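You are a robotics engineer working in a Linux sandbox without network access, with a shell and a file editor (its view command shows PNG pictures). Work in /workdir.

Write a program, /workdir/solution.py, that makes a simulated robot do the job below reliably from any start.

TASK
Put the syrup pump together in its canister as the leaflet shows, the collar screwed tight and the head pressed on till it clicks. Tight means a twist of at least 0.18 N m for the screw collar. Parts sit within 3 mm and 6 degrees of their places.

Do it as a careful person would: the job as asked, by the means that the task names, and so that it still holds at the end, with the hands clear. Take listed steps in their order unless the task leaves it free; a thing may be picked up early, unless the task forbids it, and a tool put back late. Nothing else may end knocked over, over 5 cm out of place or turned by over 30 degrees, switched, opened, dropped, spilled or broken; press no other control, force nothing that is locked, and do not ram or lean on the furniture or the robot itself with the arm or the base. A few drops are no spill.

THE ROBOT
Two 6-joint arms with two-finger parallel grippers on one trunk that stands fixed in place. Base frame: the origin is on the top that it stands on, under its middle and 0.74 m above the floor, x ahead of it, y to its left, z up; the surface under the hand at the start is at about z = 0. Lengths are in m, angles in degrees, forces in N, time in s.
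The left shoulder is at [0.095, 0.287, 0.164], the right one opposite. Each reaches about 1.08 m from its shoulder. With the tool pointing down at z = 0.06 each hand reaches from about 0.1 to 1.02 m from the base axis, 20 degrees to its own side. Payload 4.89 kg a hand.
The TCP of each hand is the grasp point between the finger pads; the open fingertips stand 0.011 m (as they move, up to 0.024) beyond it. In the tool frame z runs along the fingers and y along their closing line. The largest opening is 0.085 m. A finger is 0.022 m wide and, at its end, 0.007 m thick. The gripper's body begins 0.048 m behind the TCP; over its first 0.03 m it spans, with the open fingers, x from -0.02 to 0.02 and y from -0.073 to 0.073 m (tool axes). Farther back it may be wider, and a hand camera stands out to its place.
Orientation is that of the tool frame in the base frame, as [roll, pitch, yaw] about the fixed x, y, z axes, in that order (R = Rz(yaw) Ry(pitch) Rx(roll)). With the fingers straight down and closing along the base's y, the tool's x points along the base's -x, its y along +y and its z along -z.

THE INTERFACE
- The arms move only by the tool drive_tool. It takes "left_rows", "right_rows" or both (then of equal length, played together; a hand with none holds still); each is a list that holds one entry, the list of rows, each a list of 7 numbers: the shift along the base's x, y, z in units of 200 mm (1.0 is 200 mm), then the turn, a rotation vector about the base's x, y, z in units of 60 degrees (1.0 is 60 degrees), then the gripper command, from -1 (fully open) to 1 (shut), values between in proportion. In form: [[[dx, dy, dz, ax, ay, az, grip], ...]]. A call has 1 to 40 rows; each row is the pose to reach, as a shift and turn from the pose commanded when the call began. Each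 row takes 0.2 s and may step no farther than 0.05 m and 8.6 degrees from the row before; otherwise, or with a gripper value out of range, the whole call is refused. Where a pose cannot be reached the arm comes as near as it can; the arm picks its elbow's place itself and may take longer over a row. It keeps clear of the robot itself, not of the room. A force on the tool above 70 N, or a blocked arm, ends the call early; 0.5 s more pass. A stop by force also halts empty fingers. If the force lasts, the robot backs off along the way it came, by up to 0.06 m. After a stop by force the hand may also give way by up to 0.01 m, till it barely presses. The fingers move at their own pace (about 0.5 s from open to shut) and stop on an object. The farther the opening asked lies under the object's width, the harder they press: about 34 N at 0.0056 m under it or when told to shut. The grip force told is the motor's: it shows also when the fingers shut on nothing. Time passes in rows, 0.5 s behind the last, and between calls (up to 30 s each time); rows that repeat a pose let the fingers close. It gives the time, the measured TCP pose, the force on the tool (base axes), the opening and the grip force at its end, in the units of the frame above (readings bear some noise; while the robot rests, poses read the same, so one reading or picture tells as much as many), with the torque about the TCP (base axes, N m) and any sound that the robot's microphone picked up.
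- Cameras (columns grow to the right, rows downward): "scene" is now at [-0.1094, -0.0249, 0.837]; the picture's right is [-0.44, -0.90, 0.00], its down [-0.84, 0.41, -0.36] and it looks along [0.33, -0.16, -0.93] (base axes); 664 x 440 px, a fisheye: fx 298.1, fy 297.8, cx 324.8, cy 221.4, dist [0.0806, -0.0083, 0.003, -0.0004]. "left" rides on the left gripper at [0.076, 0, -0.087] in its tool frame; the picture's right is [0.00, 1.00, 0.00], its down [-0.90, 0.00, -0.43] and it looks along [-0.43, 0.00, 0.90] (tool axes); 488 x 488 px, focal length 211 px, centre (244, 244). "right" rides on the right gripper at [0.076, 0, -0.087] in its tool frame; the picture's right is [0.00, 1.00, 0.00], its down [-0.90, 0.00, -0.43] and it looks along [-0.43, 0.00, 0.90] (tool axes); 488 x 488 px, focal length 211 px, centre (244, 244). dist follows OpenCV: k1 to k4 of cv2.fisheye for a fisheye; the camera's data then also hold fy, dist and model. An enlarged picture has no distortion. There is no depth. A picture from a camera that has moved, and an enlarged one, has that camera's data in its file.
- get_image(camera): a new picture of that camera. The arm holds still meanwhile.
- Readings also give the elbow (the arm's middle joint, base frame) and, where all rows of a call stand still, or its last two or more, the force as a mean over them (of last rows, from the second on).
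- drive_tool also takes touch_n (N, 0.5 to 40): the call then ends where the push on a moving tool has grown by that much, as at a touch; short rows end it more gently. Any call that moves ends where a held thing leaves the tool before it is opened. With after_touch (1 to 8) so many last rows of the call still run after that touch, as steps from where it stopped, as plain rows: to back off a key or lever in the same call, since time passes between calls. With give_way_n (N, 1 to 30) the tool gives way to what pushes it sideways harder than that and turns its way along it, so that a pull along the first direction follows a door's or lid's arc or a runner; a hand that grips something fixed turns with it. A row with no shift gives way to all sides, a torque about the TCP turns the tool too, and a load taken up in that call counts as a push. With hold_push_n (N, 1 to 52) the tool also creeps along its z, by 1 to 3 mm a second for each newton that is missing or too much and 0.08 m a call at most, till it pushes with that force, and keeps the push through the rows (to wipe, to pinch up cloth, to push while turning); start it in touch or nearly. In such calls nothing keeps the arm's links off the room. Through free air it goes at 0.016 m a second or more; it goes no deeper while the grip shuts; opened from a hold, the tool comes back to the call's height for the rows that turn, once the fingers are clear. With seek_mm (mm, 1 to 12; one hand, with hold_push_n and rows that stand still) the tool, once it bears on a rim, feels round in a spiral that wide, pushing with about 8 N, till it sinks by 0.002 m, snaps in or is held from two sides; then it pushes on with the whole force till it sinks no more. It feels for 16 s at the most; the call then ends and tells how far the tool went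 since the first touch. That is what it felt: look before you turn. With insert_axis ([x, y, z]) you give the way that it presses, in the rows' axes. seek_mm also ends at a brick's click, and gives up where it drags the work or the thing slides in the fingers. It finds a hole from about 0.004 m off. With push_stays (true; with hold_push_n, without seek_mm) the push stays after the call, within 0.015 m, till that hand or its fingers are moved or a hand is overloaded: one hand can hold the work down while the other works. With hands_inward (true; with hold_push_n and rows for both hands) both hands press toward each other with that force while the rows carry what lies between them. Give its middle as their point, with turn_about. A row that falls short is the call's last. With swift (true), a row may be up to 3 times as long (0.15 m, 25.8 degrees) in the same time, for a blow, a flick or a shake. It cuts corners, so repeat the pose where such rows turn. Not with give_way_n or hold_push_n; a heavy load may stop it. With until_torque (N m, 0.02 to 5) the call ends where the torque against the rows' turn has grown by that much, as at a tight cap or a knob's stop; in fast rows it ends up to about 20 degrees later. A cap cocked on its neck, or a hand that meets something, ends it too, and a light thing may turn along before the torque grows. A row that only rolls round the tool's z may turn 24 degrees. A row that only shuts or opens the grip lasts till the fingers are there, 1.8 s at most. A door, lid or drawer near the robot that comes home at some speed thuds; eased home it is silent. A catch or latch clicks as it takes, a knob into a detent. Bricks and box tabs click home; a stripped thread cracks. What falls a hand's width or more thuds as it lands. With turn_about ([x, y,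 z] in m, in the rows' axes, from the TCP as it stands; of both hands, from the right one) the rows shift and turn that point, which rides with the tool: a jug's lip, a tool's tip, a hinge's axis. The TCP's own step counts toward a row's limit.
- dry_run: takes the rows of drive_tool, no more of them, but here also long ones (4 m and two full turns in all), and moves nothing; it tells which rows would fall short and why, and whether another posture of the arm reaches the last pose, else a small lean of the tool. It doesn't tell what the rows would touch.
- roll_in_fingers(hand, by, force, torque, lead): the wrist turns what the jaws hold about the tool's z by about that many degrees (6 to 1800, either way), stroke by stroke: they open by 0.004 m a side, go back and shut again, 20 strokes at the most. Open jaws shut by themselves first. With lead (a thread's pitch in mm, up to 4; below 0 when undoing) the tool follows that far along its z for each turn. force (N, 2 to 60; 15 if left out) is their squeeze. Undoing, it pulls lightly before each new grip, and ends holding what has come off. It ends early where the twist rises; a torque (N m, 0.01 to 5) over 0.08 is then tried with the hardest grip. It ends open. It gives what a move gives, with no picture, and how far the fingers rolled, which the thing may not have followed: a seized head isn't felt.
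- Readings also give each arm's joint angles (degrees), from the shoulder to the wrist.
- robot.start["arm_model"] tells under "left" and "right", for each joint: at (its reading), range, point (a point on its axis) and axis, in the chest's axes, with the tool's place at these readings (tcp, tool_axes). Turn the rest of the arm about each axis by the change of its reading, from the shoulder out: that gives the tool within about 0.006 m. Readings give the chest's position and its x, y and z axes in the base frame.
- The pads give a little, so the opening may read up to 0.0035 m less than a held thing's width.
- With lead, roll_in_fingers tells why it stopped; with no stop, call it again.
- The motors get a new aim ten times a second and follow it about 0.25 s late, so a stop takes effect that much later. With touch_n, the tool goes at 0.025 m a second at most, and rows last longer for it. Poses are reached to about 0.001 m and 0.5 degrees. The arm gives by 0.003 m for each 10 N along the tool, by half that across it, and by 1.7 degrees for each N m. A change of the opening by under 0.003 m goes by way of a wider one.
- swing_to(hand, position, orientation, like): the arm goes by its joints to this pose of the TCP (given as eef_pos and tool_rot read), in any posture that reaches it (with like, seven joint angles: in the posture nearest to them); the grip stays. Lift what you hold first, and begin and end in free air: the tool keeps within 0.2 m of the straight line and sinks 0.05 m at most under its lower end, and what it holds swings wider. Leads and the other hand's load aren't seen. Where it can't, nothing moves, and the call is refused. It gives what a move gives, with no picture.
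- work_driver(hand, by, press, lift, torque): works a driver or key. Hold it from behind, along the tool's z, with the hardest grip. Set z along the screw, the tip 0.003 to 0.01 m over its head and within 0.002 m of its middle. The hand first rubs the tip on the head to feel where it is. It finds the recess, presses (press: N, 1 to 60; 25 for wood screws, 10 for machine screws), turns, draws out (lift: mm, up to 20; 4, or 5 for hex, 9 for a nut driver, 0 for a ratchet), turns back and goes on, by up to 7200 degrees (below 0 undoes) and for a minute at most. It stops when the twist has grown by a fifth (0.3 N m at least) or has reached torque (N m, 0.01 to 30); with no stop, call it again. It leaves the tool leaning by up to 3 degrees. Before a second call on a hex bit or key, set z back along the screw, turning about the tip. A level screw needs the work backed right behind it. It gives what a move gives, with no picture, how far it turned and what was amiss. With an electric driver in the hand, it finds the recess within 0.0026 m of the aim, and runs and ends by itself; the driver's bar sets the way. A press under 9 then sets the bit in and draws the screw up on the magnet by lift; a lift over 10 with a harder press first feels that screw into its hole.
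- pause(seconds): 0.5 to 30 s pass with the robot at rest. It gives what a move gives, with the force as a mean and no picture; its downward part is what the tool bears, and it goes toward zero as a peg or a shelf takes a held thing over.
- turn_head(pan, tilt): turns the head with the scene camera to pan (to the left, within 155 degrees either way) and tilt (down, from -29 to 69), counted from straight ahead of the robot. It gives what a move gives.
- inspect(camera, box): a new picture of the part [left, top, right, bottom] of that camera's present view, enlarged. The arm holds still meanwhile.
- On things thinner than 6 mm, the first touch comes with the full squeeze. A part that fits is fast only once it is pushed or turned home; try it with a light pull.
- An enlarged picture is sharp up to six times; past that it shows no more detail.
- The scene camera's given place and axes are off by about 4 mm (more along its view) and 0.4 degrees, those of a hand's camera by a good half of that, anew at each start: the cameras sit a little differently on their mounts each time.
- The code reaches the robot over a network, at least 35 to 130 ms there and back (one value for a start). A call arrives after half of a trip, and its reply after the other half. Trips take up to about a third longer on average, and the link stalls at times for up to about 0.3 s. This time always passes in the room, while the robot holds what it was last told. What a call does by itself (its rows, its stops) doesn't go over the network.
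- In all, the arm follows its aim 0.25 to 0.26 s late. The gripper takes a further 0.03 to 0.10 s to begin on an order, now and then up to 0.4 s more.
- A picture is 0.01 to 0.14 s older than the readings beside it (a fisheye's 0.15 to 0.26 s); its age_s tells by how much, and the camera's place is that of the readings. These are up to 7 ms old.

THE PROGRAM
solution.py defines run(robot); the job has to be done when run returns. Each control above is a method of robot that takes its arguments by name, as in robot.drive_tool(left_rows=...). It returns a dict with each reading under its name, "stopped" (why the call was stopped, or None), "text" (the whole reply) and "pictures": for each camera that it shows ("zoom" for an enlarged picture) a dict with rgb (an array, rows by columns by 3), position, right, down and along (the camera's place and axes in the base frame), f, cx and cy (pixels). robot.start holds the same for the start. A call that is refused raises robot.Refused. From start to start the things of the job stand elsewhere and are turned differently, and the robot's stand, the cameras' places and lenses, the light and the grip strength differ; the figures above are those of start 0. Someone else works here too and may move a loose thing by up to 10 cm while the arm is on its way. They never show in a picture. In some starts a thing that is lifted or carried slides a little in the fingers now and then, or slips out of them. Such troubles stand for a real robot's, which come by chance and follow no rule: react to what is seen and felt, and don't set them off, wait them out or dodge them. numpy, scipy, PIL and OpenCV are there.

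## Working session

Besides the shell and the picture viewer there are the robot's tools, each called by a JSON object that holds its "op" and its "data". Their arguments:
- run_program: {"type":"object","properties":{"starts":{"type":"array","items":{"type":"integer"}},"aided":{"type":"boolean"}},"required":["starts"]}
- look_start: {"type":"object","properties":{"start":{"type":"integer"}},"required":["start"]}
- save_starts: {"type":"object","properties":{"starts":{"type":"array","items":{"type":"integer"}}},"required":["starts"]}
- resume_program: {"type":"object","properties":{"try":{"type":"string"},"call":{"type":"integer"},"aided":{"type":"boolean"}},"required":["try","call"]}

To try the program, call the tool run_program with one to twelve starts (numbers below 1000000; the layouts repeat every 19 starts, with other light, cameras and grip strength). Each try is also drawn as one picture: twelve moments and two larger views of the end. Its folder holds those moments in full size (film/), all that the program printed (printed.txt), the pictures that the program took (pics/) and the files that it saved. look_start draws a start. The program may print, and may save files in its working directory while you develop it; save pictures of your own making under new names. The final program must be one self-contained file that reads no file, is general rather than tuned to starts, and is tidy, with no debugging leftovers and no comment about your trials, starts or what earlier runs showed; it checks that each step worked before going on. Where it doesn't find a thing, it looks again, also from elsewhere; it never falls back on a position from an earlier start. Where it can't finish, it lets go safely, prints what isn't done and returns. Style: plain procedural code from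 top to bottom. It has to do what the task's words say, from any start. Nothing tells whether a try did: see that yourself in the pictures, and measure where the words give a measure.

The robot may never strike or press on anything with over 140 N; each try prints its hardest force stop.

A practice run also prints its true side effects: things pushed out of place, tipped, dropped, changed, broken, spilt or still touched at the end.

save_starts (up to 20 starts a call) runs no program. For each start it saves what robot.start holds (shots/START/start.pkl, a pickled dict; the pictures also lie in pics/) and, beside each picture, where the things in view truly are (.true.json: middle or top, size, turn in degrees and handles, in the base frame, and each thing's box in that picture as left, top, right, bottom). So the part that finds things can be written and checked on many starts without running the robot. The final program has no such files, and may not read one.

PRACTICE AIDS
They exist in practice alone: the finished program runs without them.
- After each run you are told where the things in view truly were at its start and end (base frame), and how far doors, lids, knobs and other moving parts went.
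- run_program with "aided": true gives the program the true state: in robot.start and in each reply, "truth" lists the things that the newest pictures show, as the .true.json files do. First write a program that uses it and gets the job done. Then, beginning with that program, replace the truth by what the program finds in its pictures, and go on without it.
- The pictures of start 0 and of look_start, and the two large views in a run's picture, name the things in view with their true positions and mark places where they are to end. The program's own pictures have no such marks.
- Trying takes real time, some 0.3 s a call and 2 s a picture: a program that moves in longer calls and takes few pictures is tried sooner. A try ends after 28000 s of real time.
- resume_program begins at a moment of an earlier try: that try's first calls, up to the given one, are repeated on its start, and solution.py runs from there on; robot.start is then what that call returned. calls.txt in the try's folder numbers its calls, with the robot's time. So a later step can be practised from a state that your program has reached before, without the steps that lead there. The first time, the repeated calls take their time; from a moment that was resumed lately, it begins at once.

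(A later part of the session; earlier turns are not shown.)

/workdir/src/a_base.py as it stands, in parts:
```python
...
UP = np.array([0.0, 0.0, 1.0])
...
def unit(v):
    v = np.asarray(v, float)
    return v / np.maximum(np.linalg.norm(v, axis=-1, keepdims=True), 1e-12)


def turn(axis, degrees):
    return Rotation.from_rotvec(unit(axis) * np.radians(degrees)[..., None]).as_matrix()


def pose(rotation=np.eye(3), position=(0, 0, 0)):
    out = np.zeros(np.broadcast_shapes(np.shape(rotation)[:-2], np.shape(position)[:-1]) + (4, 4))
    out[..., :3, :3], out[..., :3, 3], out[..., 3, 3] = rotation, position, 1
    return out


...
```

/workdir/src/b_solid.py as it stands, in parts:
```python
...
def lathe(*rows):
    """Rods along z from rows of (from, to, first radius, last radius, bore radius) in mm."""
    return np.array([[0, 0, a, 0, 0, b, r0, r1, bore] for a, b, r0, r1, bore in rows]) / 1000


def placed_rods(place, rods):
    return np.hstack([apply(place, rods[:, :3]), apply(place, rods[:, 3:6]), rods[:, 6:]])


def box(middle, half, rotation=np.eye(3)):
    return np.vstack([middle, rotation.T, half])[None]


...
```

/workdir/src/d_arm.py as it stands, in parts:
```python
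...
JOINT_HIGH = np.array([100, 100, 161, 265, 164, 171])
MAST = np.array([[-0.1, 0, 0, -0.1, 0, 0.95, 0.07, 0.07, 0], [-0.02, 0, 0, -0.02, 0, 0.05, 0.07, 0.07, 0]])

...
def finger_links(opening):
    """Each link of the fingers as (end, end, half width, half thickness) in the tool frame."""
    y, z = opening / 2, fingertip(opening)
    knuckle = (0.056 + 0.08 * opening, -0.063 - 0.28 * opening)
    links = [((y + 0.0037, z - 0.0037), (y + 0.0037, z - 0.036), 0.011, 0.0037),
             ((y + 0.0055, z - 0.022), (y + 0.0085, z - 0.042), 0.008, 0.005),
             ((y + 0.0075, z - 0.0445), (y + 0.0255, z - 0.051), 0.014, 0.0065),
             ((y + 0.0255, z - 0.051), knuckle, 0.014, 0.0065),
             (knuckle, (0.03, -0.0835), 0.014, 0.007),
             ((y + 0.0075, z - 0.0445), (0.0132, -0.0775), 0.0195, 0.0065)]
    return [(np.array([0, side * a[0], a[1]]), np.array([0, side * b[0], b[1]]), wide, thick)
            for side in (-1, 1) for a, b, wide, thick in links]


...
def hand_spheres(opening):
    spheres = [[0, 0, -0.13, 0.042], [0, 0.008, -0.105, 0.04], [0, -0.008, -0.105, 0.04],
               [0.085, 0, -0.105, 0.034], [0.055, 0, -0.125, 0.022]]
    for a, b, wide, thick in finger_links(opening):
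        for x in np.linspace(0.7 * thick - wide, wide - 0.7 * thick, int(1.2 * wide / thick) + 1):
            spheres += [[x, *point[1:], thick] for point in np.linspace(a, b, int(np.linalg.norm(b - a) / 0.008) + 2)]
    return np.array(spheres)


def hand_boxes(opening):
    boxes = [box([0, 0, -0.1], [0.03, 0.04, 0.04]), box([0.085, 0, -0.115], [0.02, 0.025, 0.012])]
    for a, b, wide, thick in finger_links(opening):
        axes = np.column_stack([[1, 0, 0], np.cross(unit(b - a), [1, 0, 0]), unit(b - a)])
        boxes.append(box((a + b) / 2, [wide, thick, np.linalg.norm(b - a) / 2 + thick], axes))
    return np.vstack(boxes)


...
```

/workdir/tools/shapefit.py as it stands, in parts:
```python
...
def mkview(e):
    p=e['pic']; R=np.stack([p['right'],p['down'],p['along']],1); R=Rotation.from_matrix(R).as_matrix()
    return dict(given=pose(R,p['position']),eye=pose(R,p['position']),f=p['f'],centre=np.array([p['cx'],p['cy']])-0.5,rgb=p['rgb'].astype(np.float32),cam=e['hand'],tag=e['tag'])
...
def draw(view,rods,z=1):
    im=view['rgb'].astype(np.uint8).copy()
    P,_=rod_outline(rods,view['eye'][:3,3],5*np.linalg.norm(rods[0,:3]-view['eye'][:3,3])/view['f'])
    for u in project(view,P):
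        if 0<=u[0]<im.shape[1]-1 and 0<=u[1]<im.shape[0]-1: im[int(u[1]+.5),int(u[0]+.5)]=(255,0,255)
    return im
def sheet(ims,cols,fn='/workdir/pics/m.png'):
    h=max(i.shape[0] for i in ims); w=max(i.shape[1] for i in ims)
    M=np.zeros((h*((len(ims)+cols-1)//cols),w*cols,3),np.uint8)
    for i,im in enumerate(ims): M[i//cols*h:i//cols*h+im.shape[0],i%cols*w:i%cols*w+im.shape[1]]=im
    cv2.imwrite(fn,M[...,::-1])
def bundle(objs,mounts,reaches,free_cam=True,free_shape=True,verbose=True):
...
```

View /workdir/pics/m.png

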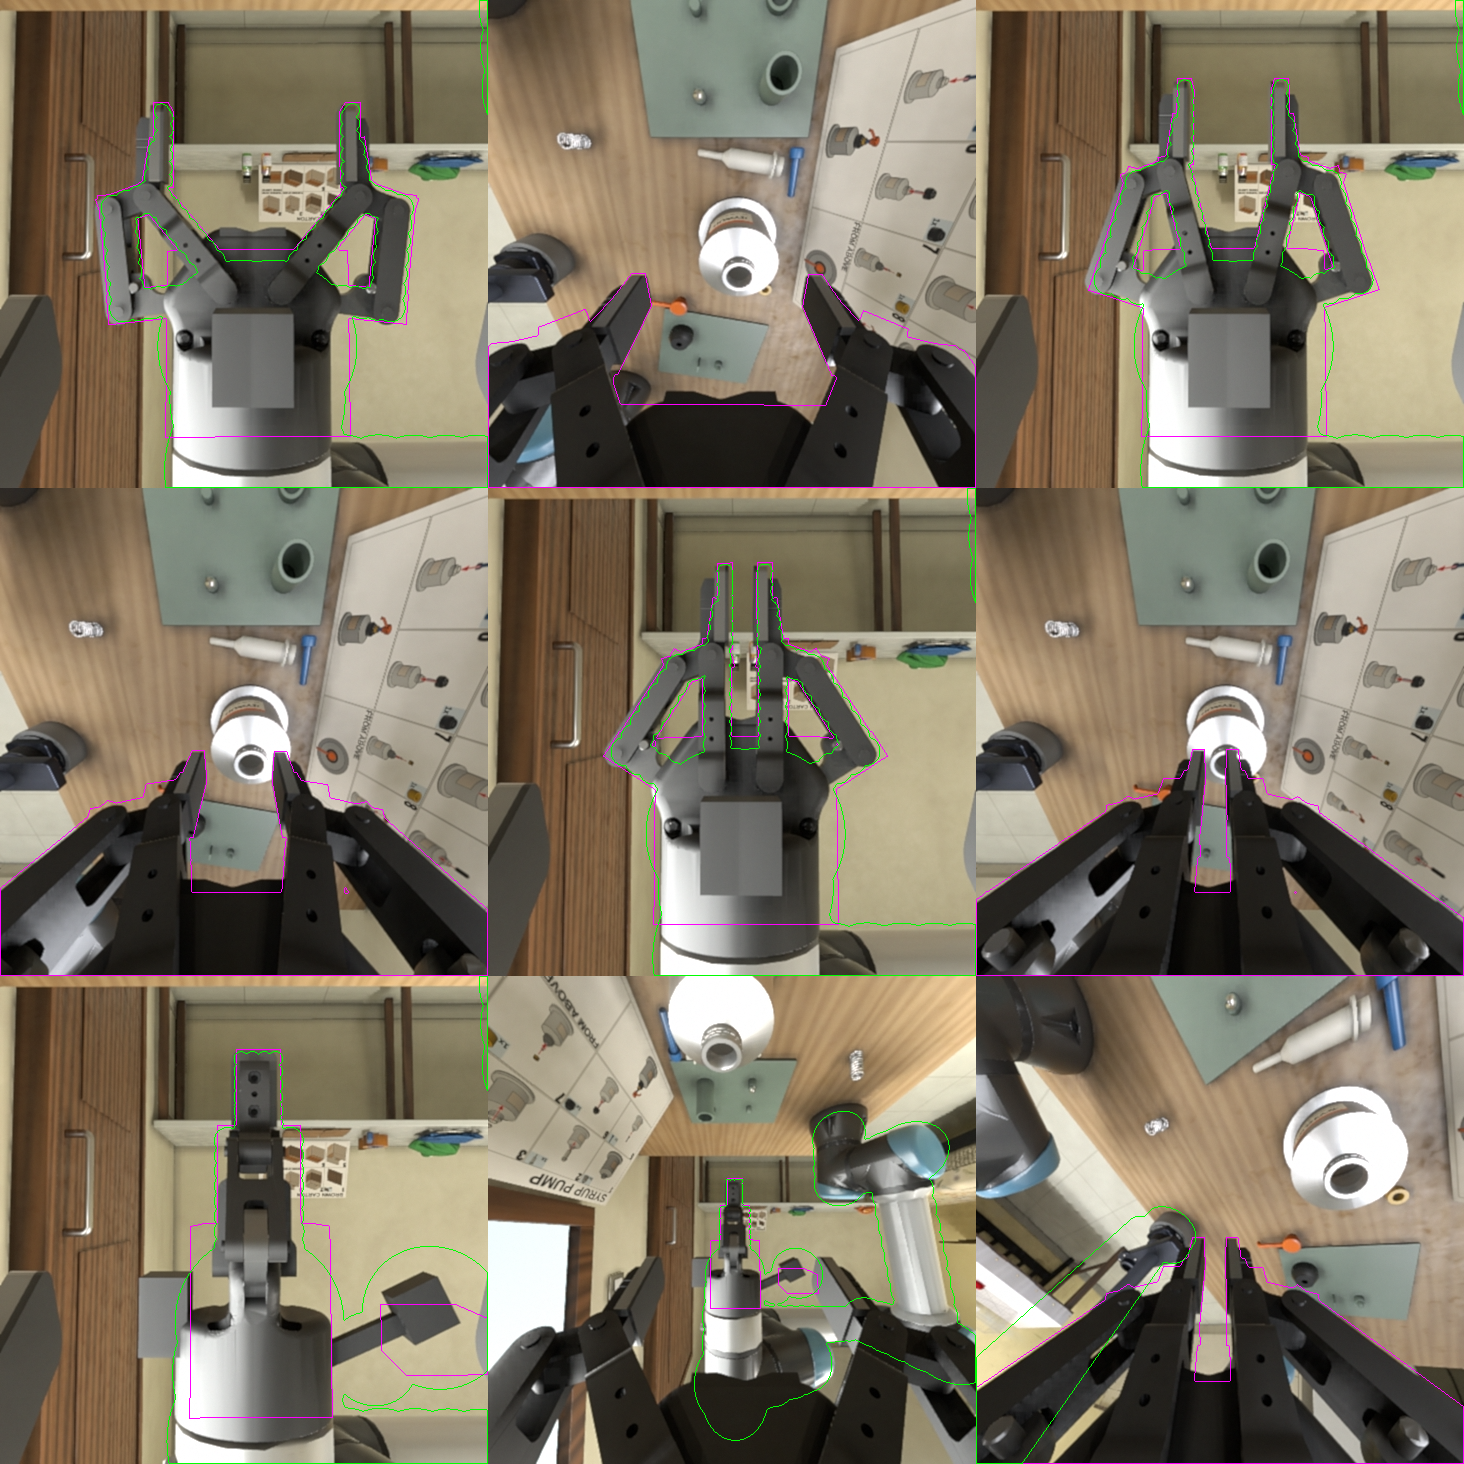

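```bash
cd /workdir; python - <<'EOF'
s=open('src/d_arm.py').read()
s=s.replace("((y + 0.0055, z - 0.022), (y + 0.0085, z - 0.042), 0.008, 0.005)","((y + 0.0085, z - 0.0115), (y + 0.0085, z - 0.04), 0.009, 0.0052)")
s=s.replace("""    spheres = [[0, 0, -0.13, 0.042], [0, 0.008, -0.105, 0.04], [0, -0.008, -0.105, 0.04],
               [0.085, 0, -0.105, 0.034], [0.055, 0, -0.125, 0.022]]
""","""    spheres = [[0, 0, -0.13, 0.042], [0.083, 0, -0.1, 0.026], [0.055, 0, -0.112, 0.018]]
    for side in (-1, 1):
        spheres += [[0, side * 0.008, -0.098, 0.04], [0, side * 0.012, -0.07, 0.022],
                    [-0.042, side * 0.015, -0.088, 0.02], [-0.042, side * 0.015, -0.108, 0.02]]
""")
s=s.replace("boxes = [box([0, 0, -0.1], [0.03, 0.04, 0.04]), box([0.085, 0, -0.115], [0.02, 0.025, 0.012])]",
"""boxes = [box([-0.01, 0, -0.115], [0.048, 0.04, 0.038]), box([0, 0, -0.07], [0.02, 0.035, 0.02]),
             box([0.085, 0, -0.107], [0.018, 0.018, 0.011], turn([0, 1, 0], -25))]""")
s=s.replace("[[-0.1, 0, 0, -0.1, 0, 0.95, 0.07, 0.07, 0], [-0.02, 0, 0, -0.02, 0, 0.05, 0.07, 0.07, 0]]","[[-0.02, 0, 0, -0.14, 0, 0.95, 0.06, 0.09, 0], [0, 0, 0, 0, 0, 0.12, 0.058, 0.058, 0]]")
open('src/d_arm.py','w').write(s)
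EOF
cat > /tmp/f3.py <<'EOF'
exec(open('/workdir/tools/shapefit.py').read())
V=[mkview(e) for e in pickle.load(open('/workdir/runs/004_start0/log.pkl','rb'))]; M=pickle.load(open('/tmp/M0.pkl','rb'))
def vs(*t): return [v for v in V if v['tag'] in t]
for v in V: v['eye']=v['given']@M[v['cam']]
def tri(vv,pp):
    A=np.zeros((3,3));b=np.zeros(3)
    for v,p in zip(vv,pp):
        d=unit(v['eye'][:3,:3]@np.r_[(np.array(p)*488/400-v['centre'])/v['f'],1]); Q=np.eye(3)-np.outer(d,d); A+=Q;b+=Q@v['eye'][:3,3]
    return np.linalg.solve(A,b)*1000
b=vs('board'); c=np.array([358,320,0])
print('tube',tri(b,[(131,279),(279,284)])-c,'cup',tri(b,[(241,269),(270,129)])-c,'pin',tri(b,[(236,138),(141,170)])-c,'ball',tri(b,[(119,138),(169,263)])-c)
b=vs('board2'); c=np.array([308,-259,0]); R=turn(UP,-12)
print('pin',(tri(b,[(177,135),(213,149)])-c)@R,'rest',(tri(b,[(246,138),(270,186)])-c)@R,(tri(b,[(241,168),(252,207)])-c)@R)
b=vs('head'); top=tri(b,[(114,181),(123,185)]); print('top',top,'spout root',tri(b,[(177,193),(184,200)])-top,'bend',tri(b,[(325,222),(312,254)])-top,'tip',tri(b,[(350,228),(324,240)])-top)
def rd(x,y,z0,z1,r,bore=0): return [x,y,z0,x,y,z1,r,r,bore]
lb=dict(name='lb',shape=lambda p:np.array([rd(p[0],p[1],8,p[2],p[3],p[4]),rd(p[5],p[6],8,p[7],p[8],p[9]),rd(p[10],p[11],8,p[12],p[13]),rd(p[14],p[15],8,p[16],p[17])])/1000,par=np.array([60,-60,83,20,15.5,60,50,22,16,12,-40,40,26,7,-40,-60,22,9.]),T=pose(np.eye(3),[.358,.32,0]),views=vs('board','ball'))
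bundle([lb],M,[.003,.003,.002,.002,.001,.001,.0005],False)
ims=[draw(v,placed_rods(o['T'],o['shape'](o['par']))) for o in [lb] for v in o['views'][1:]]
sheet(ims,3)
EOF
python /tmp/f3.py
```

```text
tube [ 58.25 -49.24  80.89] cup [59.36 40.27 16.21] pin [-40.47  30.75  21.49] ball [-40.35 -59.79  27.8 ]
pin [ 31.67 -40.61  30.03] rest [-19.85 -49.86  27.17] [-21.05 -29.84  29.38]
top [ 252.89 -109.97   27.17] spout root [-18.04   2.84  -5.81] bend [-62.95  10.23  -9.62] tip [-71.63  12.75 -22.98]
lb pos [357.92 320.02   0.03] axis [ 0.04  0.07 57.3 ] 
  par [ 60.37 -53.87  82.79  19.38  13.29  58.67  43.29   9.54  13.63  13.65 -39.03  40.72  24.73   5.06 -40.02 -60.14  22.27   9.09] 
  sd  [1.21 1.26 0.46 0.13 0.28 1.25 1.23 0.58 0.1  0.1  1.27 1.28 1.02 0.39 1.24 1.24 0.1  0.02] 
  medres [0.37, 0.27, 0.72, 0.64]
left [2.92 0.55 4.81] [-0.18  0.08 -0.25] sd [0. 0. 0.]
right [-4.56  0.91 -0.83] [ 0.26 -0.01  0.17] sd [0. 0. 0.]
```

```bash
cd /workdir; python - <<'EOF'
s=open('/tmp/f3.py').read()
s=s.replace("[60,-60,83,20,15.5,60,50,22,16,12,-40,40,26,7,-40,-60,22,9.]","[60,-50,83,19.5,15.5,60,40,18,16,12,-40,30,24,7,-40,-60,22,9.]")
s=s[:s.index('bundle([lb]')]+'''
rb=dict(name='rb',shape=lambda p:np.array([rd(p[0],p[1],8,p[2],p[3]),rd(p[0],p[1],p[2],34,p[4])])/1000,par=np.array([30,-40,22,10,5.5]),T=pose(turn(UP,-12),[.308,-.259,0]),views=vs('board2'))
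hd=dict(name='head',shape=lambda p:np.vstack([lathe((0,p[0],p[1],p[1],0),(p[0],p[2],p[3],p[3],0),(p[2],p[4],p[3],p[5],0)),np.array([[15,0,p[6],p[7],0,p[8],p[9],p[9],0],[p[7]+2,0,p[8],p[10],0,p[11],p[9],p[9],0]])/1000]),par=np.array([10,14,25,18,28,15.5,21,68,18,4.5,72,4.]),T=pose(turn(UP,171),[.253,-.110,0]),views=vs('head'))
bundle([lb,rb,hd],M,[.002,.002,.002,.001,.001,.0005],False)
ims=[draw(v,placed_rods(o['T'],o['shape'](o['par']))) for o in [lb,rb,hd] for v in o['views'][-2:]]
sheet(ims,3)
'''
open('/tmp/f3.py','w').write(s)
EOF
python /tmp/f3.py | tail -n +4
```

```text
lb pos [357.21 320.43   0.13] axis [ 0.17 -0.09 57.3 ] 
  par [ 59.85 -49.73  82.49  18.89  15.06  59.71  39.87  19.78  15.09  11.61 -39.54  29.9   21.61   5.49 -40.06 -60.02  22.25   9.09] 
  sd  [1.16 1.24 0.27 0.08 0.1  1.24 1.24 0.43 0.09 0.09 1.17 1.24 0.73 0.17 1.24 1.24 0.1  0.02] 
  medres [0.58, 0.25, 0.31, 0.15]
rb pos [ 309.04 -259.96   -1.09] axis [-0.32  1.27 57.29] 
  par [ 30.05 -40.03  20.15  10.08   4.29] 
  sd  [1.97 1.96 1.08 0.14 0.17] 
  medres [0.09, 0.29]
head pos [ 253.42 -109.99    2.13] axis [-0.71  1.35 57.28] 
  par [13.08 15.82 24.07 18.02 28.17 14.7  18.13 68.33 16.59  4.39 72.57  4.67] 
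  sd  [0.77 0.4  0.76 0.02 0.76 0.04 0.76 0.11 0.78 0.02 0.16 0.79] 
  medres [0.21, 0.3]
left [2.92 0.55 4.81] [-0.18  0.08 -0.25] sd [0. 0. 0.]
right [-4.56  0.91 -0.83] [ 0.26 -0.01  0.17] sd [0. 0. 0.]
```

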